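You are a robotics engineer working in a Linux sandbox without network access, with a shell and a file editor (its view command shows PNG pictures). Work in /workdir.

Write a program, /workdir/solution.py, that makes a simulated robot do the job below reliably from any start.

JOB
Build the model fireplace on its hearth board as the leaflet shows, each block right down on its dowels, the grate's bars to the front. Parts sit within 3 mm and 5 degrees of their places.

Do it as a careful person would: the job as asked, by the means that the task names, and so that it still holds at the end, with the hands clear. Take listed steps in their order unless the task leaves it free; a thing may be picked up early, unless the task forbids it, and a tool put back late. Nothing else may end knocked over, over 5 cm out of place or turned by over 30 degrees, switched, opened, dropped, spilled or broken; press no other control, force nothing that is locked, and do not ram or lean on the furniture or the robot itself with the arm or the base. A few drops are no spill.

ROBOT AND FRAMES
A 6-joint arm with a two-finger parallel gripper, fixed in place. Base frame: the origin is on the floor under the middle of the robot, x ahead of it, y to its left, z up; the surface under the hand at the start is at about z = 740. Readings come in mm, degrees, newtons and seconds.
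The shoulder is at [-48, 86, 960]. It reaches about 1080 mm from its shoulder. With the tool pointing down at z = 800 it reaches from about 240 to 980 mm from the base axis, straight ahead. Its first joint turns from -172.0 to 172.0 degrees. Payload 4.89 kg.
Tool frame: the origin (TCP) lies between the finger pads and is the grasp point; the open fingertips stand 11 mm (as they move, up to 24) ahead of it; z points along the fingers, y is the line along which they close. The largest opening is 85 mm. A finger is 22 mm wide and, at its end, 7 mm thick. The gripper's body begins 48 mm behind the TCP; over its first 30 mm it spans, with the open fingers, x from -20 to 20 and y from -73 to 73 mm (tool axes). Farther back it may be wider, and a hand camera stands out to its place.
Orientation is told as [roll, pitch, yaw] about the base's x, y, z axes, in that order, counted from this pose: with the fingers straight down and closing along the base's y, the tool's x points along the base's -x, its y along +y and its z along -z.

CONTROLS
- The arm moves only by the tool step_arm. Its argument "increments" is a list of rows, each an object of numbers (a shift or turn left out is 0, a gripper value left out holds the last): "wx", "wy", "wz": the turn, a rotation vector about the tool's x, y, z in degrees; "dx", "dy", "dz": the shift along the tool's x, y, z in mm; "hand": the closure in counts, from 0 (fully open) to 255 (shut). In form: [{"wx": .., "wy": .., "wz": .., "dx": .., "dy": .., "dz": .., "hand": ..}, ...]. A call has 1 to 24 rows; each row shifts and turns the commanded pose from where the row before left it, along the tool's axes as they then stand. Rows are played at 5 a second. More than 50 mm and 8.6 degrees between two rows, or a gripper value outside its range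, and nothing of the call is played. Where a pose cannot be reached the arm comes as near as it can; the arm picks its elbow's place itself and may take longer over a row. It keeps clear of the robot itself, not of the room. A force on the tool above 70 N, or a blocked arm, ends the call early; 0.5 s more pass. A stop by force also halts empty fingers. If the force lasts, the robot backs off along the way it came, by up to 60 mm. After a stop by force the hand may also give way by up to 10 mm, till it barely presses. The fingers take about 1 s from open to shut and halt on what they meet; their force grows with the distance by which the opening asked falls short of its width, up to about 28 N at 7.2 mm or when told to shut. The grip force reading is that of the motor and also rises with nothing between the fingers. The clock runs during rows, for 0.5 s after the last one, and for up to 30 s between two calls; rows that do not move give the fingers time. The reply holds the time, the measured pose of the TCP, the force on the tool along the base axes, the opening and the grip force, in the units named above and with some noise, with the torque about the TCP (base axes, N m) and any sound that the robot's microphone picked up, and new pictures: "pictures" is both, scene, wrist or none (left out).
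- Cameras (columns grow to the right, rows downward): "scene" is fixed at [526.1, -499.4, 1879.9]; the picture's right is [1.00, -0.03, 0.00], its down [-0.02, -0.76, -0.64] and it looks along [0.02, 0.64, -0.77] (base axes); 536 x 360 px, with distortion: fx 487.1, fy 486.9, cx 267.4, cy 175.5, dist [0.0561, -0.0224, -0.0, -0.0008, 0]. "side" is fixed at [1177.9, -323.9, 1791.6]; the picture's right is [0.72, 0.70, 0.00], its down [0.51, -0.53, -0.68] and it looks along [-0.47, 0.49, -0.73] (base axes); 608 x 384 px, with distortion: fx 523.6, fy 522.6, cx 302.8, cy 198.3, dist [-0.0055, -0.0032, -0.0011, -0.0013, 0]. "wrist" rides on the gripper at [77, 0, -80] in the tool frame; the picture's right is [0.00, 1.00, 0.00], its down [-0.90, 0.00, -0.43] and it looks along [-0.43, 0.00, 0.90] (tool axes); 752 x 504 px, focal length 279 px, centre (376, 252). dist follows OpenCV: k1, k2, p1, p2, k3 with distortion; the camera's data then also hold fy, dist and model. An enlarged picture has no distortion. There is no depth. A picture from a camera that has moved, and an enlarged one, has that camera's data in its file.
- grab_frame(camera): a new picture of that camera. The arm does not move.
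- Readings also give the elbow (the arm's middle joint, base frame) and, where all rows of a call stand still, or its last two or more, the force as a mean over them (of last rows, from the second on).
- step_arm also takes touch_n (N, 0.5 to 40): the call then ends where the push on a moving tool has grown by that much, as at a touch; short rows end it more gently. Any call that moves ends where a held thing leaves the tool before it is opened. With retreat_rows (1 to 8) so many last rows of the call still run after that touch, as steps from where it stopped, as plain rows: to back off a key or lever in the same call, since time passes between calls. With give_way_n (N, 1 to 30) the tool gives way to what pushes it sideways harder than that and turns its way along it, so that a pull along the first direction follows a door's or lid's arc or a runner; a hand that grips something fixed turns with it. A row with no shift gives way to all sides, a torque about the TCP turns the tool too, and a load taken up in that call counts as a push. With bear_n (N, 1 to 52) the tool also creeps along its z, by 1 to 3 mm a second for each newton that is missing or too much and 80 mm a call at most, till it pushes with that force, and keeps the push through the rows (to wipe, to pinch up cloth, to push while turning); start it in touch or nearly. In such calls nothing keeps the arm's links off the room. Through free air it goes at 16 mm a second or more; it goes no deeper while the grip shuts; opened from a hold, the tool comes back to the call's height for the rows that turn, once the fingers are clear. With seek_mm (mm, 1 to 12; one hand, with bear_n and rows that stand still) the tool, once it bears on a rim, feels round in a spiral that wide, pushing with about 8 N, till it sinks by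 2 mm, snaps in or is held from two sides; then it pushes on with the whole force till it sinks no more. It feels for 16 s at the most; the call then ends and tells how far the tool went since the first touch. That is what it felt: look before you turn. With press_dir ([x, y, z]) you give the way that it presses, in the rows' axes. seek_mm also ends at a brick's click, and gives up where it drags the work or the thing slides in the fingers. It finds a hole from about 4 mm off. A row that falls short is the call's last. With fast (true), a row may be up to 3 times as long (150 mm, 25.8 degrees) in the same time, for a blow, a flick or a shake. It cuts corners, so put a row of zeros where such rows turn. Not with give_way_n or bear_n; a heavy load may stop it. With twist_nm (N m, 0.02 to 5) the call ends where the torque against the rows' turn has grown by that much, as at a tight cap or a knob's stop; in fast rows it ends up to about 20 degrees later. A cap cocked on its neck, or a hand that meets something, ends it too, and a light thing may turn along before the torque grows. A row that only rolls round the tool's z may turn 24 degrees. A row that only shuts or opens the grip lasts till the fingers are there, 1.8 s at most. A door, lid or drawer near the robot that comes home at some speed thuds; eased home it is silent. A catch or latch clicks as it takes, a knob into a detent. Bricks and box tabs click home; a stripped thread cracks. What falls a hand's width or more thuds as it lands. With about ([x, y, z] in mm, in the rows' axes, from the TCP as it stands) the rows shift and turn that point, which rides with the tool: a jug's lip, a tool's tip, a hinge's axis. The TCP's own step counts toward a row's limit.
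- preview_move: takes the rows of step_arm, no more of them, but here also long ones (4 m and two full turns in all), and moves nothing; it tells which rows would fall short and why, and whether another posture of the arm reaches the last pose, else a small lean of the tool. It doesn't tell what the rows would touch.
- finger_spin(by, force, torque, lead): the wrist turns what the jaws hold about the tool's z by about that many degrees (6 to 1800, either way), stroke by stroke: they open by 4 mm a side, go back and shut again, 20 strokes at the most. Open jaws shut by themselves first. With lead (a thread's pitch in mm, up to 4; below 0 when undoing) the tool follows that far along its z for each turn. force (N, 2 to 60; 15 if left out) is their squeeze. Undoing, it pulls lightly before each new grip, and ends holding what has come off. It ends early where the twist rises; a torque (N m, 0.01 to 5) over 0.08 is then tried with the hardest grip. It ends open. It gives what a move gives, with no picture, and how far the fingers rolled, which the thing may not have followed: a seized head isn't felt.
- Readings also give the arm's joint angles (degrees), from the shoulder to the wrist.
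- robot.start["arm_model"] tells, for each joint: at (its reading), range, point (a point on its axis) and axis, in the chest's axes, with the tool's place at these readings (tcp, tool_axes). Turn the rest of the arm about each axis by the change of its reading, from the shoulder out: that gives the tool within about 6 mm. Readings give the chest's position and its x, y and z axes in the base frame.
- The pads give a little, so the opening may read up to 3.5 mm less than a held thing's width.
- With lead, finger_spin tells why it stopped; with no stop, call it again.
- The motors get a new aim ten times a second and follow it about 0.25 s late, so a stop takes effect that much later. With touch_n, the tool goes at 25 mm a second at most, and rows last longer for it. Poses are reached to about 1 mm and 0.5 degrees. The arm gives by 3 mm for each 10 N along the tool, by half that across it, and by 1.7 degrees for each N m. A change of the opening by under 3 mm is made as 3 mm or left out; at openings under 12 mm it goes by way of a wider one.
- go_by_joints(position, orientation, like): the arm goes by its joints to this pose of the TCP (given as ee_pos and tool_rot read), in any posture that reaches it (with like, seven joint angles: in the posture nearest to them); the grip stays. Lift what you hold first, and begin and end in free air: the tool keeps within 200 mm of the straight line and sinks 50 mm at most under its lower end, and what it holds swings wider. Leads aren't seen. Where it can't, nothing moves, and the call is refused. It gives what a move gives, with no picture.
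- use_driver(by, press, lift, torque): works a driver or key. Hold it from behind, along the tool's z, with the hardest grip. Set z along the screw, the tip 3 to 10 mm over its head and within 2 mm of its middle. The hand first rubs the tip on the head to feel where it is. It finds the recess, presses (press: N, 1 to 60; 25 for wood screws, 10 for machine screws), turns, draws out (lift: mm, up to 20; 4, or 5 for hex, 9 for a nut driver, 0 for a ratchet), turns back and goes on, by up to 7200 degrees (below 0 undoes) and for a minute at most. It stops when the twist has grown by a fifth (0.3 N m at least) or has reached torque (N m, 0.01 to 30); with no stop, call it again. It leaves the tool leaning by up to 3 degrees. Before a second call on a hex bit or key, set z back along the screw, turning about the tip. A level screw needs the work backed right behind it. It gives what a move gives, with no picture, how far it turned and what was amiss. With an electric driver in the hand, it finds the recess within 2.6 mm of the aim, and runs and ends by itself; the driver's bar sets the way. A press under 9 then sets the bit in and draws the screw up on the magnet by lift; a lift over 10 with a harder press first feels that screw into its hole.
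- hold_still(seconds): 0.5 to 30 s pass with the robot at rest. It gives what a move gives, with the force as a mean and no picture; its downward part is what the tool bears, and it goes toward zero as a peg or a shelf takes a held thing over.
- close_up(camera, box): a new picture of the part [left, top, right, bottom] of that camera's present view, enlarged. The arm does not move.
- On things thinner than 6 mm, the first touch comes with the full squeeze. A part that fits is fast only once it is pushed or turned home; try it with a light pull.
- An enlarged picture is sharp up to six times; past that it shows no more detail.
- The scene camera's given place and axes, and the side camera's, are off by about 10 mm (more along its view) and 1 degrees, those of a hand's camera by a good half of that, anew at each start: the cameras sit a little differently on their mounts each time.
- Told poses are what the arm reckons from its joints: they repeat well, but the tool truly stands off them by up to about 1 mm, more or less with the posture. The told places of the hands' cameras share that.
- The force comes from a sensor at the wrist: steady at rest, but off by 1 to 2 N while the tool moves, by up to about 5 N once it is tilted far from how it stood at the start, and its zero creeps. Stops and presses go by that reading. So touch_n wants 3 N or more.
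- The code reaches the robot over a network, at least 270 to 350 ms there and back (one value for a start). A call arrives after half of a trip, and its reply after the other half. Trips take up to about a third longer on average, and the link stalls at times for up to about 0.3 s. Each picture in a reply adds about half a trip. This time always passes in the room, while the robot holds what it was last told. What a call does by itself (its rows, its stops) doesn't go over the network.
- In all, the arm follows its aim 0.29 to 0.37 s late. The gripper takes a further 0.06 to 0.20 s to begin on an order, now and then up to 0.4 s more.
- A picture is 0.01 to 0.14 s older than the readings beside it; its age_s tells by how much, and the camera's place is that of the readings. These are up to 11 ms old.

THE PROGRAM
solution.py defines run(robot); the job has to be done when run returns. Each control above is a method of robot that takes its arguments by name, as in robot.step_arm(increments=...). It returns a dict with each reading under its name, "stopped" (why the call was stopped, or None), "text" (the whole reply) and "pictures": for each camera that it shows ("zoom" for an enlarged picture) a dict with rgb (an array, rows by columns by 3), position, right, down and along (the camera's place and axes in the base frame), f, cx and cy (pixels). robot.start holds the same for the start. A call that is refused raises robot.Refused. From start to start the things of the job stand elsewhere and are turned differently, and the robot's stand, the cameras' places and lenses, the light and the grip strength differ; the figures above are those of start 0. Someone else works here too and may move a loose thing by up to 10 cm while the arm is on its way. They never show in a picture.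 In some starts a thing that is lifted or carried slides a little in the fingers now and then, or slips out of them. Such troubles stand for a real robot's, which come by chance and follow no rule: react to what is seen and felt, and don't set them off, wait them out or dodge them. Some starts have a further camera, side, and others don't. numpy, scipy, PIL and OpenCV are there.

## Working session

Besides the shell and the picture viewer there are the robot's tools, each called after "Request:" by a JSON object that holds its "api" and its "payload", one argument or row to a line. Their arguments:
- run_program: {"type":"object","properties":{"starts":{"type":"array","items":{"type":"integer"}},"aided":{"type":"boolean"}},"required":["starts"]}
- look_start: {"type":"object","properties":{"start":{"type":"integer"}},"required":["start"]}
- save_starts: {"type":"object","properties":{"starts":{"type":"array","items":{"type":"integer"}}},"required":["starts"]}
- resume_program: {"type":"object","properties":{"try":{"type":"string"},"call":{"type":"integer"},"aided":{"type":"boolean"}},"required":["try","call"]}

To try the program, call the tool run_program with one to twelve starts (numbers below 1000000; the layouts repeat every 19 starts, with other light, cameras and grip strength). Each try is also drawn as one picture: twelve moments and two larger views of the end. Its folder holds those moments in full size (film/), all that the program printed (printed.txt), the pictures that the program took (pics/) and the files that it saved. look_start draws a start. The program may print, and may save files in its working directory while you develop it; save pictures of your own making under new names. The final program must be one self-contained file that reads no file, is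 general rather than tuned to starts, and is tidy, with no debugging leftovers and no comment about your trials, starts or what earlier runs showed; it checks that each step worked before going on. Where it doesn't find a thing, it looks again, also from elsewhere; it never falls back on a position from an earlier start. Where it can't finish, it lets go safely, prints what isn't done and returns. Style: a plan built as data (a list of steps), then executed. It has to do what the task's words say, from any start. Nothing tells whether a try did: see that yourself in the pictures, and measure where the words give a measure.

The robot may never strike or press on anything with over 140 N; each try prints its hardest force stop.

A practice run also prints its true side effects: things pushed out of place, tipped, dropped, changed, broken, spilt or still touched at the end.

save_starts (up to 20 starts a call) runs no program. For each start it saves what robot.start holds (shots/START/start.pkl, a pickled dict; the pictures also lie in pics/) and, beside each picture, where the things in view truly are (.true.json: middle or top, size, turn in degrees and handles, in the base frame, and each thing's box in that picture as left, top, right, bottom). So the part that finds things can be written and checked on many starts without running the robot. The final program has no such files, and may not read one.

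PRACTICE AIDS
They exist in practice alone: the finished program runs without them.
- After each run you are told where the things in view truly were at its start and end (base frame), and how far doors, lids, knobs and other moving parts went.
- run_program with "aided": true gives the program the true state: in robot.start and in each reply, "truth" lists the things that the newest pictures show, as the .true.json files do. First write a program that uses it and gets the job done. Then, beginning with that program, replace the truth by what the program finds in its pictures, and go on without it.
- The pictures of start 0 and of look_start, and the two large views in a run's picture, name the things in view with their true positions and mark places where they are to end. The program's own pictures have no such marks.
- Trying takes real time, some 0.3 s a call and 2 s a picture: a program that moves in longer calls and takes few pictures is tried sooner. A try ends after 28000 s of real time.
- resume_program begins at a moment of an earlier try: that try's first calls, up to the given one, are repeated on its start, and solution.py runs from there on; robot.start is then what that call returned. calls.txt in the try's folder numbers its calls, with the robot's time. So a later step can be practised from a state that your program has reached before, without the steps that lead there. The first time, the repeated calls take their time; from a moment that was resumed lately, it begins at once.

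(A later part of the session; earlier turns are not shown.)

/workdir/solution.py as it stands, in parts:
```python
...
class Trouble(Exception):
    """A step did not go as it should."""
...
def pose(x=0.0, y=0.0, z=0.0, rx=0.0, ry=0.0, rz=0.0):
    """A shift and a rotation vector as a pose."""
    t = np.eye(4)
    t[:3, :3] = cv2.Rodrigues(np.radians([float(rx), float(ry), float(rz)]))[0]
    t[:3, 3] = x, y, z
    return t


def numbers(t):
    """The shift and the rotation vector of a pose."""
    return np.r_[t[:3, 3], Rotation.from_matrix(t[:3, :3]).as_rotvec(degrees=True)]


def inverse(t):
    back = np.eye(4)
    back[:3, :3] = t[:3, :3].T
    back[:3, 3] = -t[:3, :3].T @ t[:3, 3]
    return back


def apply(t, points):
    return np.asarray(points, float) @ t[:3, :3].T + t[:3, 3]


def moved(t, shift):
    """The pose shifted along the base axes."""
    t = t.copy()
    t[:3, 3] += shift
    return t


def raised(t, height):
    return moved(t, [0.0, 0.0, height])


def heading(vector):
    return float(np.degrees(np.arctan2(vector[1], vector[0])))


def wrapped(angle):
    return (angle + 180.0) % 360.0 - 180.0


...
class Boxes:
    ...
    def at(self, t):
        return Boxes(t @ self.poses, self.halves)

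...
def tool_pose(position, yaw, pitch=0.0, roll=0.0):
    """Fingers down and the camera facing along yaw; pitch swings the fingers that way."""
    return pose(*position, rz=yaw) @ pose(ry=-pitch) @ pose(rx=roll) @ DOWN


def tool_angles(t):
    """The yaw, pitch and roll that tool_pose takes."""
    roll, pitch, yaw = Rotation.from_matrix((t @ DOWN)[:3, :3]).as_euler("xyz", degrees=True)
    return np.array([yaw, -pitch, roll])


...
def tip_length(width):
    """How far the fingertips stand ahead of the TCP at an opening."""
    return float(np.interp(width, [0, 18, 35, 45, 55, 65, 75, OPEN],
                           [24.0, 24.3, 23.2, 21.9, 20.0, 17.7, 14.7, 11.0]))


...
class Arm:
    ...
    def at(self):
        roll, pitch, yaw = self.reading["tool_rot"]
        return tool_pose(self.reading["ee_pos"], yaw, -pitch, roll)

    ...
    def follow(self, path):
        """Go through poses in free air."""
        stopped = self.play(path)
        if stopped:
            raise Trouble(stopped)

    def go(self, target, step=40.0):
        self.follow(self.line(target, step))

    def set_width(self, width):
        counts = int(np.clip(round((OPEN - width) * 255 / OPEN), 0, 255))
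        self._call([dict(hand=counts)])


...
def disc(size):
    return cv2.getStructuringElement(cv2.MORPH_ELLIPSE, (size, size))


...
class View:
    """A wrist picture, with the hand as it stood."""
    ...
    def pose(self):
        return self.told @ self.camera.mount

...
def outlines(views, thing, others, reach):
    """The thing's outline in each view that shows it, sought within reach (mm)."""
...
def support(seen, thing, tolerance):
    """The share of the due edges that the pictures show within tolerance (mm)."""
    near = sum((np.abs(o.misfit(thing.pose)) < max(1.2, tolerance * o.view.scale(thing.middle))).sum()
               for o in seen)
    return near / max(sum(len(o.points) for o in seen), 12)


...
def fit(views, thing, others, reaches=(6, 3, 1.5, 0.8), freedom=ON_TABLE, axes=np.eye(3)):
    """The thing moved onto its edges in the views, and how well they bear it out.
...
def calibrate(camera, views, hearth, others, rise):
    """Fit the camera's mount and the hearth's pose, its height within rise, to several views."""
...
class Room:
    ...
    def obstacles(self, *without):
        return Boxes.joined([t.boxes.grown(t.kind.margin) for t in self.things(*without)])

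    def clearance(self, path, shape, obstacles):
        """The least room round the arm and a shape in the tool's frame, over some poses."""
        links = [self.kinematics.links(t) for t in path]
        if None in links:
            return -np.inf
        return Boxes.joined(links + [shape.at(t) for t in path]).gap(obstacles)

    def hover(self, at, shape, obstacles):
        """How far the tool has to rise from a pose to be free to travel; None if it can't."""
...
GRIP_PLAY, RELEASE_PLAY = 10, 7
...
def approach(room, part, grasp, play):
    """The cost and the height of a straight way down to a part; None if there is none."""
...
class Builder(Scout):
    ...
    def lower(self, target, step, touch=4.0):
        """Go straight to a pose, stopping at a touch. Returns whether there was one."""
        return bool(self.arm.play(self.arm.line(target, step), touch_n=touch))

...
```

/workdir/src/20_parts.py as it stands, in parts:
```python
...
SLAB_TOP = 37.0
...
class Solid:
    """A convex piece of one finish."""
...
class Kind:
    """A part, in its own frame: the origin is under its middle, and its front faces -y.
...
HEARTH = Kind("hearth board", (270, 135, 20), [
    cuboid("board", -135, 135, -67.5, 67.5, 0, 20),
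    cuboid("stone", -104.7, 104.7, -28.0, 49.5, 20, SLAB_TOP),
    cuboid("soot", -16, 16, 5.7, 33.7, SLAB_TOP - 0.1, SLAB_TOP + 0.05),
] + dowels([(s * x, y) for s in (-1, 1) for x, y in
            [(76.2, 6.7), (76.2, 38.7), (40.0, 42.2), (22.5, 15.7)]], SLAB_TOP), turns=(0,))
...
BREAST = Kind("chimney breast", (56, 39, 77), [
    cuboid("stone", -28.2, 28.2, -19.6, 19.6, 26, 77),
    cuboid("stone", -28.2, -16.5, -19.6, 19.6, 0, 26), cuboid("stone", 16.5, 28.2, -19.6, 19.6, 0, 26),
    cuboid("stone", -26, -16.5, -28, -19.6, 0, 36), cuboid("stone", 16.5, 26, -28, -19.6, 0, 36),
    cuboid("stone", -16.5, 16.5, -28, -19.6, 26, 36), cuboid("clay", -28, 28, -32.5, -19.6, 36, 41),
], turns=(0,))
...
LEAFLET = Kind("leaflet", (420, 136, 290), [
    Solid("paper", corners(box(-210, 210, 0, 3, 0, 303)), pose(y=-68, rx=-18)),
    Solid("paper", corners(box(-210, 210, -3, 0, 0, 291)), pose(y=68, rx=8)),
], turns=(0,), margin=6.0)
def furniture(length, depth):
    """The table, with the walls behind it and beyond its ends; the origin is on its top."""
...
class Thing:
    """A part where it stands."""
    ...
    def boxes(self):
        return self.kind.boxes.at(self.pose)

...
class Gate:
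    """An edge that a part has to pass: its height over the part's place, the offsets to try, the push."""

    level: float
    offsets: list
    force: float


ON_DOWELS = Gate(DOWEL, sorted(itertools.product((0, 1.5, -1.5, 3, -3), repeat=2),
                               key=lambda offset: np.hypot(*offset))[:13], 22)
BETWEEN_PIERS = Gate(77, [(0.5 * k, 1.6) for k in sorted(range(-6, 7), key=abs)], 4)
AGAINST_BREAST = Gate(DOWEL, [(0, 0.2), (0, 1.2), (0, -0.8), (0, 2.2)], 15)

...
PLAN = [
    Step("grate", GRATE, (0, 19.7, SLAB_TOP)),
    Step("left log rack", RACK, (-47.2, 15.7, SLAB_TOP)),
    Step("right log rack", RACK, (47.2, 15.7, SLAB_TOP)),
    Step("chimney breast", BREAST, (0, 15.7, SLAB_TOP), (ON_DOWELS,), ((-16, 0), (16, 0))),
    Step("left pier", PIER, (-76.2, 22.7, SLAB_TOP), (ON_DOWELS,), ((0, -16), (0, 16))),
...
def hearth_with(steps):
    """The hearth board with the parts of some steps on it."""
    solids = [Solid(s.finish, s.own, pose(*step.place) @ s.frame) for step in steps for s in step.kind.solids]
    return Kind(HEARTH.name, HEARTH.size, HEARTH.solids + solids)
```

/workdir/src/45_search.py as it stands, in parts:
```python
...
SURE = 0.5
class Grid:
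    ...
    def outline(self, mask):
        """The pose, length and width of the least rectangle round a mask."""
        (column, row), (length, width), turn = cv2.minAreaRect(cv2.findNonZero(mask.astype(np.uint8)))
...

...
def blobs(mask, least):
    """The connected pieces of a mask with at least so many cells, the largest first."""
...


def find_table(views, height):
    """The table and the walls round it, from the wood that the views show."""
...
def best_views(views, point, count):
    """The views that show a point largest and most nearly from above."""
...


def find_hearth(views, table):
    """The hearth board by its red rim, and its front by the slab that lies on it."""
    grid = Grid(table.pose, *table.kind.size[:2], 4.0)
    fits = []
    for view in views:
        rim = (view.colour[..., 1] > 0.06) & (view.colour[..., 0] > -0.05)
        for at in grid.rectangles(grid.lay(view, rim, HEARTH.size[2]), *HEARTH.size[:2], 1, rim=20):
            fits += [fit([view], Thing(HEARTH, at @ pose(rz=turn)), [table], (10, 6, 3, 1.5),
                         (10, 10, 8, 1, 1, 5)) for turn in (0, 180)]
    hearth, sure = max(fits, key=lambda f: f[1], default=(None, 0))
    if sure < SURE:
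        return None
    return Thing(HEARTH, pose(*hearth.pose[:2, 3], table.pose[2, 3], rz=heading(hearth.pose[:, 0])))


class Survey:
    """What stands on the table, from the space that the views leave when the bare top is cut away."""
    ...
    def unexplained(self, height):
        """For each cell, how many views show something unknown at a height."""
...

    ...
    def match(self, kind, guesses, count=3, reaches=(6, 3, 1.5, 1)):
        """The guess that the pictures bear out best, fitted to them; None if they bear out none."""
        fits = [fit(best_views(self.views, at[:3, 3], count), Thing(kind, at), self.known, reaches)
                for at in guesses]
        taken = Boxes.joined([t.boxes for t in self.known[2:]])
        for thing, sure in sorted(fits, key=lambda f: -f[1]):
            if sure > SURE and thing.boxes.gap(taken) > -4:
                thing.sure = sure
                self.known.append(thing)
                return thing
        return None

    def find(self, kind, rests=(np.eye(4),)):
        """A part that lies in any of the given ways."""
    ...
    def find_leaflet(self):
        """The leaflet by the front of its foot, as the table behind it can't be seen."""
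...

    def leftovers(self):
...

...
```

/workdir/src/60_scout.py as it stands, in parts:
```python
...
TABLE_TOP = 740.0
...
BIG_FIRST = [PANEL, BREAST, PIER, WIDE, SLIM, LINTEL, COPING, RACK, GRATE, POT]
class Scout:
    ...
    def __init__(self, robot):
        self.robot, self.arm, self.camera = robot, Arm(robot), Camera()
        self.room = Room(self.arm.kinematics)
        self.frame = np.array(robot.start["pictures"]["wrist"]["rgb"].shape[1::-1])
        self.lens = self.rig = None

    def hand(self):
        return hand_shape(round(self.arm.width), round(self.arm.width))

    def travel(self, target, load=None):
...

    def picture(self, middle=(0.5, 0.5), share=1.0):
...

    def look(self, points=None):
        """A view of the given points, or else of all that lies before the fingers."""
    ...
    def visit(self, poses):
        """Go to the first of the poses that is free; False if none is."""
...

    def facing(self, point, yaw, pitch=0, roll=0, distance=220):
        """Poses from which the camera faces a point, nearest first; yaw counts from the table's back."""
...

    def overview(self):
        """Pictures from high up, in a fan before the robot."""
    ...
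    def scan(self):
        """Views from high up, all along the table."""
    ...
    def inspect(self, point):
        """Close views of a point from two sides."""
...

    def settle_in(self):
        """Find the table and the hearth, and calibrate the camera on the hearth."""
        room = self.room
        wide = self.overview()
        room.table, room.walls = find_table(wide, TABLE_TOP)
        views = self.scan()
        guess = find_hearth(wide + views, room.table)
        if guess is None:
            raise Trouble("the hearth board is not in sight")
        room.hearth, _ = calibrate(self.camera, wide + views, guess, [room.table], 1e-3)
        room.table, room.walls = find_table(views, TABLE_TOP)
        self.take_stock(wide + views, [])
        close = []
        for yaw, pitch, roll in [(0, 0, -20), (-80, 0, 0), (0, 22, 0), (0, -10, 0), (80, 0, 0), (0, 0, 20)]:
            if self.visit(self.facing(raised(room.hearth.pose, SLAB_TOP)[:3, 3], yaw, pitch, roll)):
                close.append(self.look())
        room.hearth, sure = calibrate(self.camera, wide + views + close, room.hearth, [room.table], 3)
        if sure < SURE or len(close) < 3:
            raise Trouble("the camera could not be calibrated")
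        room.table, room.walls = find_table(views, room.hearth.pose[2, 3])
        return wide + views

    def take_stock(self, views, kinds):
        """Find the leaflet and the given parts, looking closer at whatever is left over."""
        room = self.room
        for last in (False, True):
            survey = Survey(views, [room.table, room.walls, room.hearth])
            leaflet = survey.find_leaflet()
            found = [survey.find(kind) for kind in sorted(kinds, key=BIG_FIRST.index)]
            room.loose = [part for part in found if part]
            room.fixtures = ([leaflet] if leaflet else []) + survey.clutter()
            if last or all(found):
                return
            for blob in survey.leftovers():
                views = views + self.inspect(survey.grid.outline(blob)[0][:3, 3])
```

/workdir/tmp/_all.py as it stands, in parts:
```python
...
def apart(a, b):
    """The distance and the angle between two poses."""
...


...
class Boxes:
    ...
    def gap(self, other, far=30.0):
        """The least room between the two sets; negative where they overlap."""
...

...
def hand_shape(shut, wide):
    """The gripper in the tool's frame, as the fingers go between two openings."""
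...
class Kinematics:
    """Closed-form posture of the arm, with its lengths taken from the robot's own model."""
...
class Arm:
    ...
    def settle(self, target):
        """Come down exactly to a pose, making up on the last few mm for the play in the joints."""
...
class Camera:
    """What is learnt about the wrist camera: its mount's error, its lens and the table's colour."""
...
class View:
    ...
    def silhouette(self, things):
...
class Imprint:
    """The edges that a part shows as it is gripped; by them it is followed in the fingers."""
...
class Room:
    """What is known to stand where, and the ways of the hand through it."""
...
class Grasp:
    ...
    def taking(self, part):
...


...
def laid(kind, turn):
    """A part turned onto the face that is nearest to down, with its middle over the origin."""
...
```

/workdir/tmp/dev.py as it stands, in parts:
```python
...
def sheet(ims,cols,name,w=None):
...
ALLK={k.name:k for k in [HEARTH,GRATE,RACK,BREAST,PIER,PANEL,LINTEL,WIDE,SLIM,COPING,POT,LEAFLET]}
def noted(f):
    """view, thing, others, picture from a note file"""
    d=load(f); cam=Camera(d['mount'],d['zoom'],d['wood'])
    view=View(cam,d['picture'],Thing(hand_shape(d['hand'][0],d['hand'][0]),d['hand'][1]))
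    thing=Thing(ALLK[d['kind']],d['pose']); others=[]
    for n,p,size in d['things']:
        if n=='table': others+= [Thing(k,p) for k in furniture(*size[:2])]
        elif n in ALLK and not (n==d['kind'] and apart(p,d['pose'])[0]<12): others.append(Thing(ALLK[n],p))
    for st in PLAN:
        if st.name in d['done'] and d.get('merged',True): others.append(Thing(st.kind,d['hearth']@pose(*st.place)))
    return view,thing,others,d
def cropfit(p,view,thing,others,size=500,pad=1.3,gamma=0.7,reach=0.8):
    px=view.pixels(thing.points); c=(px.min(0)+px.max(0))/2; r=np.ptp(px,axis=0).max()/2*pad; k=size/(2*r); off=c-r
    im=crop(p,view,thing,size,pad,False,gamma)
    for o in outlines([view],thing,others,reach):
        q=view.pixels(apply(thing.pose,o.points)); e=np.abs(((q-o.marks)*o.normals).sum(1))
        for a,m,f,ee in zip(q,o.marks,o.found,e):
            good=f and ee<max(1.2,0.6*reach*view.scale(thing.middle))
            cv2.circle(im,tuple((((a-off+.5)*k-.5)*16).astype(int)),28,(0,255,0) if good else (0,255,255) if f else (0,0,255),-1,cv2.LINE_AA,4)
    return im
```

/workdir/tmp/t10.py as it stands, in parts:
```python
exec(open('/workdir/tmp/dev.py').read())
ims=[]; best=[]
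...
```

```bash
cd /workdir && cat > src/70_build.py <<'E'


# ---------------------------------------------------------------- building

GIVE = 0.3
SEATED = 1.2
SETBACKS = 14


@dataclass
class Load:
    """A part in the fingers: its pose in the tool's frame when it was gripped, and now."""

    kind: Kind
    grasp: Grasp
    gripped: np.ndarray
    imprint: Imprint = None

    def __post_init__(self):
        self.held = self.gripped

    def tool(self, at):
        """The tool's pose that holds the part at a pose."""
        return at @ inverse(self.held)


class Builder(Scout):
    """Carries out the steps of a plan, and checks each."""

    def __init__(self, robot):
        super().__init__(robot)
        self.load = None

    def place(self, step):
        return self.room.hearth.pose @ pose(*step.place)

    def in_hand(self):
        return Thing(self.load.kind, self.arm.at @ self.load.held)

    def choose(self, step):
        """The next move towards a step, and whether it ends in the step's place."""
        parts = [part for part in self.room.loose if part.kind is step.kind]
        places = [(0.0, self.place(step) @ pose(rz=turn)) for turn in step.kind.turns]
        for planner in (plan_next, plan_shift):
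            moves = [move for move in (planner(self.room, part, places) for part in parts) if move]
            if moves:
                move = min(moves, key=lambda m: m.cost)
                return move, any(move.target is place for _, place in places)
        raise Trouble(f"the {step.name} can't be reached" if parts else f"the {step.name} is not in sight")

    def take(self, move):
        """Look at a part from above, grip it and lift it."""
        arm, room, part, grasp = self.arm, self.room, move.part, move.grasp
        arm.set_width(grasp.width + GRIP_PLAY)
        self.look_out(grasp.taking(part))
        self.travel(raised(grasp.taking(part), move.lift))
        view = self.look(part.points)
        seen, sure = fit([view], part, room.things(part))
        note("pre", view, seen, sure, numbers(inverse(part.pose) @ seen.pose))
        if sure < SURE:
            raise Trouble(f"the {part.kind.name} is no longer where it was")
        part.pose = seen.pose if len(part.kind.turns) <= 2 else moved(part.pose, seen.middle - part.middle)
        arm.go(raised(grasp.taking(part), move.lift))
        if arm.lower(move.lift, step=5):
            raise Trouble(f"the fingers met something on their way to the {part.kind.name}")
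        error = numbers(inverse(arm.at) @ grasp.taking(part))
        arm.set_width(0)
        note("grip", None, None, arm.width - grasp.width, error)
        if abs(arm.width - grasp.width) > 4:
            raise Trouble(f"the {part.kind.name} is not in the fingers")
        room.loose.remove(part)
        self.load = Load(part.kind, grasp, pose(error[0], 0, error[2], ry=error[4]) @ inverse(grasp.tool))
        view = self.look(self.in_hand().points)
        note("gripped", view, self.in_hand())
        self.load.imprint = Imprint(view, self.in_hand())
        arm.go(raised(arm.aim, move.lift), 15)

    def track(self):
        """See whether the part has slid in the fingers."""
        load = self.load
        if abs(self.arm.width - load.grasp.width) > 4:
            raise Trouble(f"the {load.kind.name} has left the fingers")
        view = self.look(apply(self.arm.at @ load.gripped, load.kind.points))
        slide, sure = load.imprint.slide(view)
        load.held = slide @ load.gripped
        note("held", view, self.in_hand(), sure, numbers(pose(z=-12) @ slide @ pose(z=12)))

    def carry(self, target, height):
        load = self.load
        self.arm.follow(self.room.carry(self.arm.aim, raised(load.tool(target), height),
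                                        load.grasp.hand(), load.kind.boxes.at(load.held)))
        self.track()

    def sight_hearth(self):
        """Measure again where the hearth stands, past the part in the fingers."""
        room = self.room
        view = self.look(room.hearth.points)
        hearth, sure = fit([view], room.hearth, room.things(room.hearth) + [self.in_hand()], (3, 1.5, 0.8))
        note("hearth", view, hearth, sure, numbers(inverse(room.hearth.pose) @ hearth.pose))
        if sure < 0.3:
            raise Trouble("the hearth board is no longer where it was")
        room.hearth = hearth

    def over(self, target):
        """How far the part in the fingers is over a pose."""
        return self.in_hand().pose[2, 3] - target[2, 3]

    def thread(self, target, gate, floor):
        """Feel a part past a gate and down to a height over its place. Returns the place as felt."""
        arm = self.arm
        for offset in gate.offsets:
            tried = moved(target, self.room.hearth.pose[:3, :2] @ offset)
            arm.settle(self.load.tool(raised(tried, gate.level + 2)))
            for force in gate.forces:
                depth = self.over(target) - floor
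                if depth > SEATED:
                    arm.lower(depth + (0 if floor else 2 + GIVE * force), force)
                    note("push", None, None, force, [self.over(target), *offset])
            self.track()
            if self.over(target) < gate.level - 3:
                return moved(tried, -self.room.hearth.pose[:3, 1] * offset[1])
            arm.go(raised(arm.aim, gate.level + 5 - self.over(target)), 5)
        raise Trouble(f"the {self.load.kind.name} does not go down into its place")

    def set_down(self, target):
        """Lower the part till it stands."""
        self.arm.settle(self.load.tool(raised(target, 5)))
        touched = self.arm.lower(14)
        note("stand", None, None, touched, [self.over(target)])
        if not touched or self.over(target) > 3:
            raise Trouble(f"the {self.load.kind.name} does not come to stand")

    def let_go(self, height):
        self.arm.set_width(self.load.grasp.width + RELEASE_PLAY)
        self.load = None
        self.arm.go(raised(self.arm.aim, height), 15)

    def press(self, step, target):
        """Press a block home with the shut fingers, and feel that it is right down."""
        arm, room = self.arm, self.room
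        arm.set_width(0)
        spots = [apply(target, [x, y, step.kind.size[2] + tip_length(0)]) for x, y in step.press]
        yaws = sorted(heading(target[:, 0]) + np.arange(0, 360, 90),
                      key=lambda yaw: abs(wrapped(yaw - tool_angles(arm.aim)[0])))
        for force in (20, 40):
            heights = []
            for spot in spots:
                free = [at for at in (tool_pose(spot, yaw) for yaw in yaws)
                        if room.clearance([raised(at, 3)], self.hand().boxes, room.obstacles()) > 2]
                if not free:
                    raise Trouble(f"there is no room to press the {step.name}")
                self.travel(raised(free[0], 24))
                arm.lower(12, step=4) or arm.lower(15 + GIVE * force, force)
                heights.append(arm.at[2, 3] - spot[2])
                arm.go(raised(free[0], 24))
            note("press", None, None, force, heights)
            if max(heights) < SEATED:
                return
        raise Trouble(f"the {step.name} is not right down")

    def confirm(self, step, target):
        """See that a part stands in its place."""
        part = Thing(step.kind, target)
        view = self.look(part.points)
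        seen, sure = fit([view], part, self.room.things(), (3, 1.5, 0.8))
        note("placed", view, seen, sure, numbers(inverse(part.pose) @ seen.pose))

    def advance(self, step):
        """One move towards a step: into its place, or to where it can be taken better."""
        room = self.room
        move, final = self.choose(step)
        note("== " + step.name, None, None, final, np.r_[tool_angles(move.grasp.tool), move.grasp.tool[:3, 3], move.lift, move.drop])
        self.take(move)
        self.carry(move.target, move.drop)
        if not final:
            self.set_down(move.target)
            self.let_go(move.drop)
            room.loose.append(Thing(step.kind, move.target))
            return
        place = inverse(room.hearth.pose) @ move.target
        self.sight_hearth()
        target = felt = room.hearth.pose @ place
        self.arm.go(raised(self.load.tool(target), move.drop))
        for gate, floor in zip(step.gates, [gate.level + 6 for gate in step.gates[1:]] + [0]):
            felt = self.thread(felt, gate, floor)
        if not step.gates:
            self.set_down(target)
        self.let_go(move.drop)
        self.confirm(step, target)
        room.hearth = Thing(hearth_with(self.done + [step]), room.hearth.pose)
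        if step.press:
            self.press(step, self.place(step))
        self.done.append(step)

    def free_hand(self):
        """After a setback: put down what is still held, and rise clear."""
        arm, room, load = self.arm, self.room, self.load
        if load and abs(arm.width - load.grasp.width) <= 4:
            part = self.in_hand()
            arm.go(raised(arm.aim, room.hover(arm.aim, load.kind.boxes.at(load.held)) or 20), 15)
            for _, target in spots(room, part, [laid(part.kind, part.pose)]):
                way = approach(room, Thing(part.kind, target), target @ load.grasp.tool, load.grasp, RELEASE_PLAY)
                if way:
                    self.carry(target, way[1])
                    self.set_down(target)
                    self.let_go(way[1])
                    return
            raise Trouble(f"there is no room to put the {load.kind.name} down")
        self.load = None
        if room.hearth:
            arm.go(raised(arm.aim, room.hover(arm.aim, self.hand().boxes) or 20), 15)

    def carry_out(self, plan):
        """Work through the plan, taking stock afresh after each setback."""
        for _ in range(SETBACKS):
            try:
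                self.free_hand()
                self.take_stock([step.kind for step in plan if step not in self.done])
                for step in plan:
                    for _ in range(6):
                        if step not in self.done:
                            self.advance(step)
                    if step not in self.done:
                        raise Trouble(f"the {step.name} does not get to its place")
                return
            except Trouble as trouble:
                note("TROUBLE " + str(trouble))


def run(robot):
    builder = Builder(robot)
    builder.carry_out(PLAN)
    builder.travel(raised(builder.arm.aim, 60))
    left = [step.name for step in PLAN if step not in builder.done]
    print("Not done: " + ", ".join(left) if left else "The fireplace is built.")
E
python3 - <<'E'
p='/workdir/src/60_scout.py'; s=open(p).read()
s=s.replace("        self.lens = self.rig = None\n","        self.lens = self.rig = None\n        self.done, self.calibrated, self.fresh = [], False, False\n")
a=s.index("    def settle_in(self):")
s=s[:a]+'''    def settle_in(self):
        """Find the table and the hearth, and calibrate the camera on the hearth."""
        room = self.room
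        self.camera.mount, room.hearth, room.fixtures = np.eye(4), None, []
        wide = self.overview()
        room.table, room.walls = find_table(wide, TABLE_TOP)
        views = self.scan()
        room.hearth, _ = calibrate(self.camera, wide + views, find_hearth(wide + views, room.table, HEARTH),
                                   [room.table], 1e-3)
        room.table, room.walls = find_table(views, TABLE_TOP)
        self.survey(wide + views, [])
        close = []
        for yaw, pitch, roll in [(0, 0, -20), (-80, 0, 0), (0, 22, 0), (0, -10, 0), (80, 0, 0), (0, 0, 20)]:
            if self.visit(self.facing(raised(room.hearth.pose, SLAB_TOP)[:3, 3], yaw, pitch, roll)):
                close.append(self.look())
        room.hearth, sure = calibrate(self.camera, wide + views + close, room.hearth, [room.table], 3)
        note("calibrated", None, None, sure, [10 * support(outlines([v], room.hearth, [room.table], 1.5), room.hearth, 0.9) for v in wide + views + close])
        if sure < SURE or len(close) < 3:
            raise Trouble("the camera could not be calibrated")
        room.table, room.walls = find_table(views, room.hearth.pose[2, 3])
        self.calibrated = True
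        return wide + views

    def survey(self, views, kinds):
        """Find the leaflet and the given parts, looking closer at whatever is left over."""
        room = self.room
        for last in (False, True):
            survey = Survey(views, [room.table, room.walls, room.hearth])
            leaflet = survey.find_leaflet()
            found = [survey.find(kind) for kind in sorted(kinds, key=BIG_FIRST.index)]
            room.loose = [part for part in found if part]
            room.fixtures = ([leaflet] if leaflet else []) + survey.clutter()
            note("survey", views, None, len(kinds) - len(room.loose), [10 * t.sure for t in survey.known[3:]])
            if last or all(found):
                return
            for blob in survey.leftovers():
                views = views + self.inspect(survey.grid.outline(blob)[0][:3, 3])

    def take_stock(self, kinds):
        """Look over the whole table, and find everything on it anew."""
        room = self.room
        if self.calibrated:
            views = self.scan()
            guess = find_hearth(views, room.table, hearth_with(self.done))
            room.hearth, _ = fit(best_views(views, guess.middle, 4), guess, [room.table])
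        else:
            views = self.settle_in()
        self.survey(views, kinds)
        self.fresh = True

    def look_out(self, at):
        """From high over a pose, make sure that nothing has been moved since the last survey."""
        poses = (raised(at, self.room.table.pose[2, 3] + height - at[2, 3]) for height in range(260, 120, -20))
        fresh, self.fresh = self.fresh, False
        if self.visit(poses):
            view = View(self.camera, self.picture(), Thing(self.hand(), self.arm.at))
            strange = cv2.morphologyEx(view.unexplained(self.room.things()), cv2.MORPH_OPEN, disc(5))
            note("lookout", view, self.room.hearth, strange.sum(), [b.sum() for b in blobs(strange, 20)])
            if blobs(strange, 120) and not fresh:
                raise Trouble("something has been moved")
'''
open(p,'w').write(s)
p='/workdir/src/45_search.py'; s=open(p).read()
s=s.replace("def find_hearth(views, table):","def find_hearth(views, table, kind):").replace("Thing(HEARTH, at @ pose(rz=turn))","Thing(kind, at @ pose(rz=turn))").replace("        return None\n    return Thing(HEARTH, pose(","        raise Trouble(\"the hearth board is not in sight\")\n    return Thing(kind, pose(")
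s=s.replace("                thing.sure = sure\n","                note_sure(thing, sure)\n")
open(p,'w').write(s)
p='/workdir/src/20_parts.py'; s=open(p).read()
s=s.replace("the offsets to try, the push.","the offsets to try, the pushes.").replace("    force: float\n","    forces: tuple\n")
s=s.replace("[:13], 22)","[:13], (4, 12, 25))").replace("key=abs)], 4)","key=abs)], (4,))").replace("(0, 2.2)], 15)","(0, 2.2)], (4, 12, 20))")
open(p,'w').write(s)
E
cat > build.sh <<'E'
#!/bin/sh
# with a dev file: keep the note lines; without: the final program
if [ -n "$1" ]; then cat src/[0-9]*.py "$@" > solution.py
else cat src/[0-9]*.py | grep -Ev '^\s*note(_sure)?\(' > solution.py; fi
python3 -m py_compile solution.py
E
cat > tmp/hooks.py <<'E'

import pickle, time, traceback, io, sys
_log=open('log.txt','w'); _n=[0]
_View_init=View.__init__
def _vi(self,camera,picture,hand=None):
    _View_init(self,camera,picture,hand); self.picture=picture; self.w=round(_B.arm.width)
View.__init__=_vi
def note_sure(t,s): t.sure=s
def _pack(v):
    p={k:v.picture[k] for k in('position','right','down','along','f','cx','cy')}
    p['jpg']=cv2.imencode('.png',v.picture['rgb'])[1]
    return p,(v.w,v.hand.pose)
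def note(tag,view=None,thing=None,value=0,vec=()):
    _n[0]+=1
    tr=''
    if thing is not None and _B.truth and tag!='lookout':
        pts=thing.kind.points if thing.kind.name!='hearth board' else HEARTH.points
        mid=apply(thing.pose,(pts.min(0)+pts.max(0))/2)
        c=[t for t in _B.truth if t['name'].endswith(thing.kind.name)]
        if c:
            t=min(c,key=lambda t:np.linalg.norm(t['centre']-mid))
            tr='true-est(tool) %s yaw %.0f tilt %s'%(np.round((t['centre']-mid)@_B.arm.at[:3,:3],1).tolist(),(t['yaw']-heading(thing.pose[:,0])+90)%180-90,t['tilt'])
    print(f'{_n[0]:3d} c{_B.calls if _B else 0} {tag:10s} {float(value):.2f}',np.round(np.array(vec,float),1).tolist(),tr,file=_log,flush=True)
    if tag.startswith('TROUBLE'): print('c%d'%_B.calls,tag[8:70])
    if view is not None:
        vs=view if isinstance(view,list) else [view]; cam=vs[0].camera
        pickle.dump(dict(views=[_pack(v) for v in vs],kind=thing and thing.kind.name,pose=thing and thing.pose,mount=cam.mount,zoom=cam.zoom,wood=cam.wood,hearth=_B.room.hearth.pose,done=[s.name for s in _B.done],truth=_B.truth,
            clutter=[(s.own,s.frame) for t in _B.room.fixtures if t.kind.name=='clutter' for s in t.kind.solids],
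            things=[(t.kind.name,t.pose,t.kind.size) for t in _B.room.things()]),open(f'n{_n[0]:03d}_{tag}.pkl','wb'))
_B=None
_bi=Builder.__init__
class _Count:
    def __init__(s,r): s.r=r
    def __getattr__(s,k):
        v=getattr(s.r,k)
        if k in('step_arm','close_up','grab_frame','hold_still'):
            def f(**kw):
                _B.calls+=1; out=v(**kw)
                if out.get('truth'): _B.truth=out['truth']
                if out.get('stopped') and 'as much as was asked' not in out['stopped']: print('    stop c%d:'%_B.calls,out['stopped'][:110],np.round(numbers(inverse(_B.room.hearth.pose)@_B.in_hand().pose)[:3]) if _B.load else '',file=_log,flush=True)
                return out
            return f
        return v
def _binit(self,robot):
    global _B; _B=self; self.calls=0; self.truth=None; _bi(self,_Count(robot))
Builder.__init__=_binit
_run=run
def run(robot):
    t0=time.time()
    try: _run(robot)
    except Exception: traceback.print_exc(file=_log); _log.flush(); print('EXC',sys.exc_info()[1])
    print('calls',_B.calls,'t',_B.arm.reading['time_s'],'real',round(time.time()-t0))
E
sed -i 's/^SETBACKS = 14/SETBACKS = 5/' src/70_build.py; ./build.sh tmp/hooks.py && du -sh runs && df -h /workdir | tail -1
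```

```text
1.2G	runs
/dev/vda        252G  2.6G   79G   4% /
```

Request:
{"api": "run_program", "payload": {
  "starts": [1],
  "aided": true
}}

```text
start 1: the program ran to its end; ended at 722 s after 335 calls; force stops 0; side effects: none; picture: runs/012_start1/film.png
truly, at the start (base frame, mm): hearth board middle [628.0, 223.0, 762.0], turned -42.0 degrees; log rack middle [467.0, 344.0, 751.0], turned -130.0 degrees; brick pier middle [488.0, 128.0, 782.0], turned 67.0 degrees; log rack middle [570.0, 121.0, 751.0], turned -163.0 degrees; brick pier middle [689.0, 18.0, 782.0], turned 170.0 degrees; fire grate middle [465.0, 410.0, 750.0], turned -65.0 degrees; chimney breast middle [741.0, -41.0, 779.0], turned 165.0 degrees; brick wall panel middle [584.0, 527.0, 779.0], turned -42.0 degrees; brick lintel middle [965.0, 27.0, 751.0], turned -17.0 degrees; wide chimney block middle [409.0, 276.0, 771.0], turned -169.0 degrees; slim chimney block middle [876.0, -45.0, 772.0], turned -89.0 degrees; chimney coping middle [398.0, 382.0, 749.0], turned -118.0 degrees; chimney pot middle [663.0, -102.0, 751.0], turned 36.0 degrees
truly, at the end (base frame, mm): hearth board middle [585.0, 271.0, 762.0], turned -40.0 degrees; log rack middle [560.0, 313.0, 788.0], turned -40.0 degrees; brick pier middle [541.0, 337.0, 819.0], turned -40.0 degrees; log rack middle [630.0, 255.0, 788.0], turned -43.0 degrees; brick pier middle [657.0, 240.0, 819.0], turned 141.0 degrees; fire grate middle [596.0, 287.0, 787.0], turned -37.0 degrees; chimney breast middle [590.0, 278.0, 816.0], turned -40.0 degrees; brick wall panel middle [584.0, 527.0, 779.0], turned -42.0 degrees; brick lintel middle [965.0, 27.0, 751.0], turned -17.0 degrees; wide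 chimney block middle [409.0, 276.0, 771.0], turned -169.0 degrees; slim chimney block middle [876.0, -45.0, 772.0], turned -89.0 degrees; chimney coping middle [398.0, 382.0, 749.0], turned -118.0 degrees; chimney pot middle [663.0, -102.0, 751.0], turned 36.0 degrees; glue bottle middle [396.0, 679.0, 827.0], turned -35.0 degrees; leaflet middle [785.0, 313.0, 885.0], turned -45.0 degrees
c60 something has been moved
c115 something has been moved
c170 something has been moved
c200 the hearth board is no longer where it was
c334 something has been moved
Not done: wall panel, lintel, wide chimney block, slim chimney block, coping, chimney pot
calls 335 t 722.2 real 510
```

```bash
cd /workdir && cut -c1-170 runs/012_start1/log.txt | head -120
```

```text
  1 c22 survey     0.00 [7.5] 
  2 c34 calibrated 0.74 [7.9, 9.4, 8.5, 3.0, 7.5, 6.7, 6.8, 6.3, 5.3, 0.0, 8.1, 7.8, 7.6, 8.4, 7.7, 7.9] 
  3 c34 survey     0.00 [6.5, 9.2, 7.2, 7.4, 6.6, 8.4, 8.6, 8.5, 7.0, 7.8, 7.2, 8.9, 9.5] 
  4 c34 == grate   1.00 [0.0, -0.0, 0.0, 0.0, 0.0, 26.4, 35.5, 35.5] 
  5 c37 lookout    502.00 [381.0, 56.0, 43.0, 22.0] 
  6 c39 pre        0.96 [0.2, -0.7, 0.0, 0.0, 0.0, -0.4] true-est(tool) [-0.2, -0.3, 0.5] yaw -0 tilt 0
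  7 c42 grip       0.10 [-0.1, 0.4, 0.1, 0.0, 0.1, 0.0] 
  8 c43 gripped    0.00 [] true-est(tool) [-0.2, 0.1, -0.5] yaw -0 tilt 0
  9 c46 held       0.56 [0.0, 0.0, 0.0, 0.0, 0.0, 0.0] true-est(tool) [-1.2, -0.2, -0.3] yaw -0 tilt 0
 10 c47 hearth     0.83 [0.1, -0.4, 0.0, 0.0, 0.0, -0.0] true-est(tool) [-0.7, -0.5, 0.1] yaw -0 tilt 0
 11 c53 stand      1.00 [1.2] 
 12 c56 placed     0.91 [0.9, 0.3, 0.0, 0.0, 0.0, -0.7] true-est(tool) [0.5, -0.6, 0.5] yaw 0 tilt 0
 13 c56 == left log rack 1.00 [-0.0, -0.0, 0.0, 0.0, 0.0, 32.9, 30.3, 30.3] 
 14 c60 lookout    1102.00 [870.0, 122.0, 52.0, 32.0, 26.0] 
 15 c60 TROUBLE something has been moved 0.00 [] 
 16 c76 survey     1.00 [8.7, 6.9, 6.9, 6.7, 7.5, 8.7, 8.9, 7.8, 8.0, 7.2, 9.2] 
 17 c89 survey     0.00 [8.7, 8.2, 6.9, 6.9, 6.7, 7.5, 8.7, 8.9, 7.8, 8.0, 7.2, 9.2] 
 18 c89 == left log rack 1.00 [0.0, -0.0, 0.0, 0.0, 0.0, 32.9, 30.3, 30.3] 
 19 c92 lookout    2554.00 [2045.0, 166.0, 90.0, 71.0, 67.0, 48.0, 45.0, 22.0] 
 20 c94 pre        0.97 [0.8, 0.3, 0.0, 0.0, 0.0, 0.6] true-est(tool) [-0.1, 0.5, 0.3] yaw 0 tilt 0
 21 c97 grip       0.80 [-0.6, 0.2, 0.4, -0.3, -0.2, -0.4] 
 22 c98 gripped    0.00 [] true-est(tool) [-0.6, 0.1, 0.3] yaw -0 tilt 0
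 23 c101 held       0.55 [0.0, 0.0, 0.0, 0.0, 0.0, 0.0] true-est(tool) [-0.0, 0.0, -0.2] yaw -0 tilt 0
 24 c102 hearth     0.75 [0.3, -0.3, 0.0, 0.0, 0.0, 0.0] true-est(tool) [-0.6, -0.9, 0.1] yaw -0 tilt 0
 25 c108 stand      1.00 [0.0] 
 26 c111 placed     0.96 [-0.0, 0.5, 0.0, 0.0, 0.0, -0.3] true-est(tool) [0.2, -0.9, 0.3] yaw 0 tilt 0
 27 c111 == right log rack 1.00 [-0.0, -0.0, 0.0, 0.0, 0.0, 32.9, 30.3, 30.3] 
 28 c115 lookout    907.00 [754.0, 49.0, 35.0, 33.0, 22.0] 
 29 c115 TROUBLE something has been moved 0.00 [] 
 30 c132 survey     1.00 [9.1, 7.3, 7.5, 7.4, 7.2, 8.8, 9.1, 6.4, 7.7, 9.2] 
 31 c145 survey     0.00 [9.1, 8.8, 7.3, 7.5, 7.4, 7.2, 8.8, 9.1, 6.4, 7.7, 9.2] 
 32 c145 == right log rack 1.00 [0.0, -0.0, 0.0, 0.0, 0.0, 32.9, 30.3, 30.3] 
 33 c148 lookout    1267.00 [1056.0, 152.0, 42.0] 
 34 c150 pre        0.87 [0.4, 0.2, 0.0, 0.0, 0.0, 0.7] true-est(tool) [0.2, 0.4, 0.3] yaw 0 tilt 0
 35 c153 grip       0.80 [-0.1, 0.3, 0.0, -0.4, 0.1, 0.1] 
 36 c154 gripped    0.00 [] true-est(tool) [-0.5, -0.3, 0.3] yaw 0 tilt 0
 37 c157 held       0.51 [0.0, 0.0, 0.0, 0.0, 0.0, 0.0] true-est(tool) [0.1, -0.5, -0.0] yaw -0 tilt 0
 38 c158 hearth     0.68 [0.1, -0.4, 0.0, 0.0, 0.0, -0.1] true-est(tool) [-1.1, -0.9, 0.1] yaw -0 tilt 0
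 39 c164 stand      1.00 [0.1] 
 40 c167 placed     0.92 [0.2, 0.9, 0.0, 0.0, 0.0, 0.5] true-est(tool) [0.1, -0.1, 0.3] yaw 1 tilt 0
 41 c167 == chimney breast 1.00 [-90.0, -0.0, 0.0, 0.0, 0.0, 70.8, 43.0, 43.0] 
 42 c170 lookout    689.00 [592.0, 97.0] 
 43 c170 TROUBLE something has been moved 0.00 [] 
 44 c186 survey     0.00 [9.5, 8.8, 6.6, 7.2, 6.8, 7.6, 8.3, 8.0, 7.1, 9.2] 
 45 c186 == chimney breast 1.00 [-90.0, -0.0, 0.0, 0.0, 0.0, 70.8, 43.0, 43.0] 
 46 c189 lookout    666.00 [583.0, 66.0] 
 47 c191 pre        0.83 [-0.1, 0.0, 0.0, 0.0, 0.0, 0.0] true-est(tool) [0.4, 0.5, -0.4] yaw 0 tilt 0
 48 c194 grip       0.10 [0.6, -0.1, -0.3, -0.1, 0.1, 0.2] 
 49 c195 gripped    0.00 [] true-est(tool) [0.5, 0.4, -0.2] yaw -0 tilt 0
 50 c199 held       0.83 [-1.1, 0.0, 17.2, 0.0, 0.8, 0.0] true-est(tool) [-0.6, 0.1, -0.3] yaw 1 tilt 2
 51 c200 hearth     0.05 [-0.0, 0.1, 0.0, 0.0, 0.0, 0.2] true-est(tool) [5.9, -63.0, -1.0] yaw 2 tilt 0
 52 c200 TROUBLE the hearth board is no longer where it was 0.00 [] 
 53 c203 held       0.68 [-1.1, 0.0, 16.7, 0.0, 1.2, 0.0] true-est(tool) [0.5, 0.4, -1.1] yaw 1 tilt 1
 54 c208 stand      1.00 [0.4] 
 55 c226 survey     1.00 [9.3, 9.0, 7.2, 6.9, 6.8, 8.5, 8.9, 7.5, 9.1] 
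 56 c234 survey     0.00 [9.3, 9.0, 7.2, 7.3, 6.8, 7.2, 8.5, 9.0, 8.0, 9.1] 
 57 c234 == chimney breast 1.00 [-90.0, -0.0, 0.0, 0.0, 0.0, 70.8, 43.0, 43.0] 
 58 c237 lookout    173.00 [173.0] 
 59 c239 pre        0.84 [0.3, 0.1, 0.0, 0.0, 0.0, -0.2] true-est(tool) [-0.6, -0.2, -0.4] yaw 0 tilt 0
 60 c242 grip       0.10 [0.3, -0.1, 0.4, 0.2, -0.2, 0.1] 
 61 c243 gripped    0.00 [] true-est(tool) [-1.3, 0.3, -0.3] yaw 0 tilt 0
 62 c246 held       0.94 [0.0, 0.0, 0.0, 0.0, 0.0, 0.0] true-est(tool) [-0.9, 0.3, -0.6] yaw -0 tilt 0
 63 c247 hearth     0.53 [0.4, -0.8, 0.0, 0.0, 0.0, 0.1] true-est(tool) [-0.2, 0.3, 0.1] yaw -0 tilt 0
 64 c253 push       4.00 [0.0, 0.0, 0.0] 
 65 c254 held       0.96 [0.0, 0.0, 0.0, 0.0, 0.0, 0.0] true-est(tool) [-0.9, -0.2, -0.4] yaw -0 tilt 0
 66 c257 placed     0.85 [-0.2, 0.2, 0.0, 0.0, 0.0, 1.3] true-est(tool) [-1.0, -0.2, -0.4] yaw -2 tilt 0
 67 c266 press      20.00 [0.6, 0.7] 
 68 c266 == left pier 1.00 [-90.0, -0.0, 0.0, 0.0, 0.0, 75.2, 50.0, 50.0] 
 69 c269 lookout    114.00 [71.0, 43.0] 
 70 c271 pre        0.94 [0.2, -0.4, 0.0, 0.0, 0.0, -0.5] true-est(tool) [0.8, -0.7, 0.1] yaw -0 tilt 0
 71 c274 grip       0.10 [-0.1, 0.1, 0.3, -0.2, 0.0, 0.1] 
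 72 c275 gripped    0.00 [] true-est(tool) [0.8, -0.5, 0.0] yaw -0 tilt 0
 73 c278 held       0.59 [0.0, 0.0, 0.0, 0.0, 0.0, 0.0] true-est(tool) [-0.0, -0.2, -0.3] yaw 0 tilt 0
 74 c279 hearth     0.60 [-0.3, -0.1, 0.0, 0.0, 0.0, -0.0] true-est(tool) [-0.1, 0.6, 0.1] yaw -0 tilt 0
 75 c285 push       4.00 [0.1, 0.0, 0.0] 
 76 c286 held       0.59 [0.0, 0.0, 0.0, 0.0, 0.0, 0.0] true-est(tool) [0.0, -0.2, 0.2] yaw 0 tilt 0
 77 c289 placed     0.94 [0.2, -0.5, 0.0, 0.0, 0.0, -0.5] true-est(tool) [-0.1, -0.1, 0.1] yaw 1 tilt 0
 78 c298 press      20.00 [0.5, 0.5] 
 79 c298 == right pier 1.00 [-90.0, -0.0, 0.0, 0.0, 0.0, 75.2, 50.0, 50.0] 
 80 c301 lookout    55.00 [55.0] 
 81 c303 pre        0.93 [-0.2, -0.6, 0.0, 0.0, 0.0, 0.4] true-est(tool) [-0.8, -0.2, 0.1] yaw 1 tilt 0
 82 c306 grip       0.10 [0.2, 0.7, 0.6, 0.0, -0.1, -0.4] 
 83 c307 gripped    0.00 [] true-est(tool) [0.1, 0.5, 0.1] yaw -0 tilt 0
 84 c310 held       0.66 [0.0, 0.0, 0.0, 0.0, 0.0, 0.0] true-est(tool) [-0.3, -0.1, 0.2] yaw -0 tilt 0
 85 c311 hearth     0.50 [-0.1, 0.1, 0.0, 0.0, 0.0, 0.0] true-est(tool) [-0.2, 0.7, 0.1] yaw -0 tilt 0
 86 c317 push       4.00 [0.0, 0.0, 0.0] 
 87 c318 held       0.68 [0.0, 0.0, 0.0, 0.0, 0.0, 0.0] true-est(tool) [-0.4, -0.2, 0.1] yaw 0 tilt 0
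 88 c321 placed     0.94 [-0.0, -0.7, 0.0, 0.0, 0.0, 0.7] true-est(tool) [-0.2, -0.3, 0.1] yaw -0 tilt 0
 89 c330 press      20.00 [0.8, 0.7] 
 90 c330 == wall panel 1.00 [0.0, -0.0, 0.0, 48.0, 0.0, 75.2, 46.5, 101.0] 
 91 c334 lookout    5305.00 [5123.0, 74.0, 57.0, 34.0] 
 92 c334 TROUBLE something has been moved 0.00 [] 
```

```bash
cd /workdir && python3 - <<'E'
s=open('tmp/dev.py').read()
a=s.index('def noted(f):'); b=s.index('def cropfit')
s=s[:a]+'''def unpack(d):
    cam=Camera(d['mount'],d['zoom'],d['wood']); out=[]
    for p,(w,at) in d['views']:
        p['rgb']=cv2.imdecode(p['jpg'],1); v=View(cam,p,Thing(hand_shape(w,w),at)); v.picture=p; out.append(v)
    return out
_KIN=[]
def noted_room(d):
    if not _KIN: _KIN.append(Kinematics(load('/workdir/shots/0/start.pkl')))
    room=Room(_KIN[0])
    for n,p,size in d['things']:
        if n=='table': room.table,room.walls=[Thing(k,p) for k in furniture(*size[:2])]
        elif n=='hearth board': room.hearth=Thing(hearth_with([s for s in PLAN if s.name in d['done']]),p)
        elif n=='leaflet': room.fixtures.append(Thing(LEAFLET,p))
        elif n in ALLK: room.loose.append(Thing(ALLK[n],p))
    if d['clutter']: room.fixtures.append(Thing(Kind('clutter',(0,0,0),[Solid('stone',o,f) for o,f in d['clutter']],margin=2.0),np.eye(4)))
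    return room
def noted(f):
    """view, thing, others, dict from a note file"""
    d=load(f); v=unpack(d)[0]; room=noted_room(d); d['picture']=v.picture
    thing=Thing(room.hearth.kind if d['kind']=='hearth board' else ALLK[d['kind']],d['pose'])
    return v,thing,[t for t in room.things() if not(t.kind.name==thing.kind.name and apart(t.pose,thing.pose)[0]<12)],d
'''+s[b:]
open('tmp/dev.py','w').write(s)
E
cat > tmp/v4.py <<'E'
exec(open('/workdir/tmp/dev.py').read())
ims=[]
for f in sys.argv[1:]:
    d=load(f); v=unpack(d)[0]; room=noted_room(d); im=np.ascontiguousarray(v.picture['rgb'][...,::-1])
    m=cv2.morphologyEx(v.unexplained(room.things()), cv2.MORPH_OPEN, disc(5))
    cv2.drawContours(im,cv2.findContours(m,cv2.RETR_LIST,cv2.CHAIN_APPROX_NONE)[0],-1,(0,0,255),1)
    cv2.drawContours(im,cv2.findContours(v.silhouette([v.hand]),cv2.RETR_LIST,cv2.CHAIN_APPROX_NONE)[0],-1,(255,0,0),1)
    ims.append(im)
sheet(ims,2,'/workdir/tmp/o.png')
E
R=runs/012_start1; python3 tmp/v4.py $R/n014* $R/n019* $R/n028* $R/n091*
cat > tmp/t11.py <<'E'
exec(open('/workdir/tmp/dev.py').read())
d=load('runs/012_start1/n049_gripped.pkl'); room=noted_room(d); room.kinematics=Kinematics(load('shots/1/start.pkl')); at=d['views'][0][1][1]; held=inverse(at)@d['pose']
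e=load('runs/012_start1/n050_held.pkl'); B=e['views'][0][1][1]; slid=inverse(B)@e['pose']
path=room.carry(raised(at,43),B,hand_shape(56,56).boxes,BREAST.boxes.at(held))
for t in path: print(numbers(inverse(room.hearth.pose)@t@held)[[0,1,2,5]],round(BREAST.boxes.at(t@slid).gap(room.hearth.boxes),1))
E
python3 tmp/t11.py; sed -n 194,200p $R/calls.txt
```

```text
[ 263.86 -127.06   23.36 -154.53] 30.0
[ 261.89 -122.88   23.36 -161.85] 30.0
[ 259.91 -118.68   23.36 -169.17] 30.0
[ 257.92 -114.46   23.36 -176.48] 30.0
[ 255.93 -110.21   23.35  176.2 ] 30.0
[ 253.94 -105.95   23.33  168.88] 30.0
[ 251.95 -101.67   21.53  161.57] 30.0
[249.97 -97.36  18.25 154.25] 30.0
[248.   -93.04  17.15 146.93] 30.0
[246.04 -88.7   17.17 139.61] 30.0
[244.1  -84.35  17.19 132.3 ] 30.0
[242.18 -79.98  17.2  124.98] 30.0
[240.28 -75.61  17.22 117.66] 30.0
[238.4  -71.22  17.24 110.35] 30.0
[236.55 -66.84  17.26 103.03] 30.0
[234.71 -62.46  17.28  95.71] 30.0
[232.9  -58.08  17.31  88.39] 30.0
[231.12 -53.72  17.33  81.08] 30.0
[229.35 -49.36  17.35  73.76] 30.0
[227.61 -45.02  17.37  66.44] 30.0
[225.88 -40.71  17.39  59.13] 30.0
[224.16 -36.41  17.41  51.81] 30.0
[222.46 -32.13  17.44  44.49] 30.0
[220.76 -27.89  17.46  37.17] 30.0
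[219.07 -23.67  17.48  29.86] 30.0
[217.38 -19.48  17.5   22.54] 30.0
[215.68 -15.31  17.52  15.22] 30.0
[213.97 -11.18  17.53   7.91] 30.0
[212.25  -7.07  17.53   0.59] 30.0
[193.02  -4.84  25.19   0.2 ] 29.8
[175.02  -2.95  37.53   0.2 ] 12.1
[157.95  -1.15  53.11   0.2 ] 15.1
[135.14   1.24  58.48   0.2 ] 3.6
[117.23   3.13  74.66   0.2 ] 13.5
[93.77  5.59 76.82  0.2 ] 3.6
[69.36  8.16 76.83  0.2 ] 1.0
[44.95 10.72 76.83  0.2 ] 0.6
[20.54 13.29 76.83  0.2 ] 1.7
[ 4.57 14.97 85.31  0.2 ] 9.2
194 419.5 s step_arm
195 419.9 s close_up
196 421.8 s step_arm
197 428.8 s step_arm
198 432.9 s step_arm
199 433.3 s close_up
200 434.2 s close_up
```

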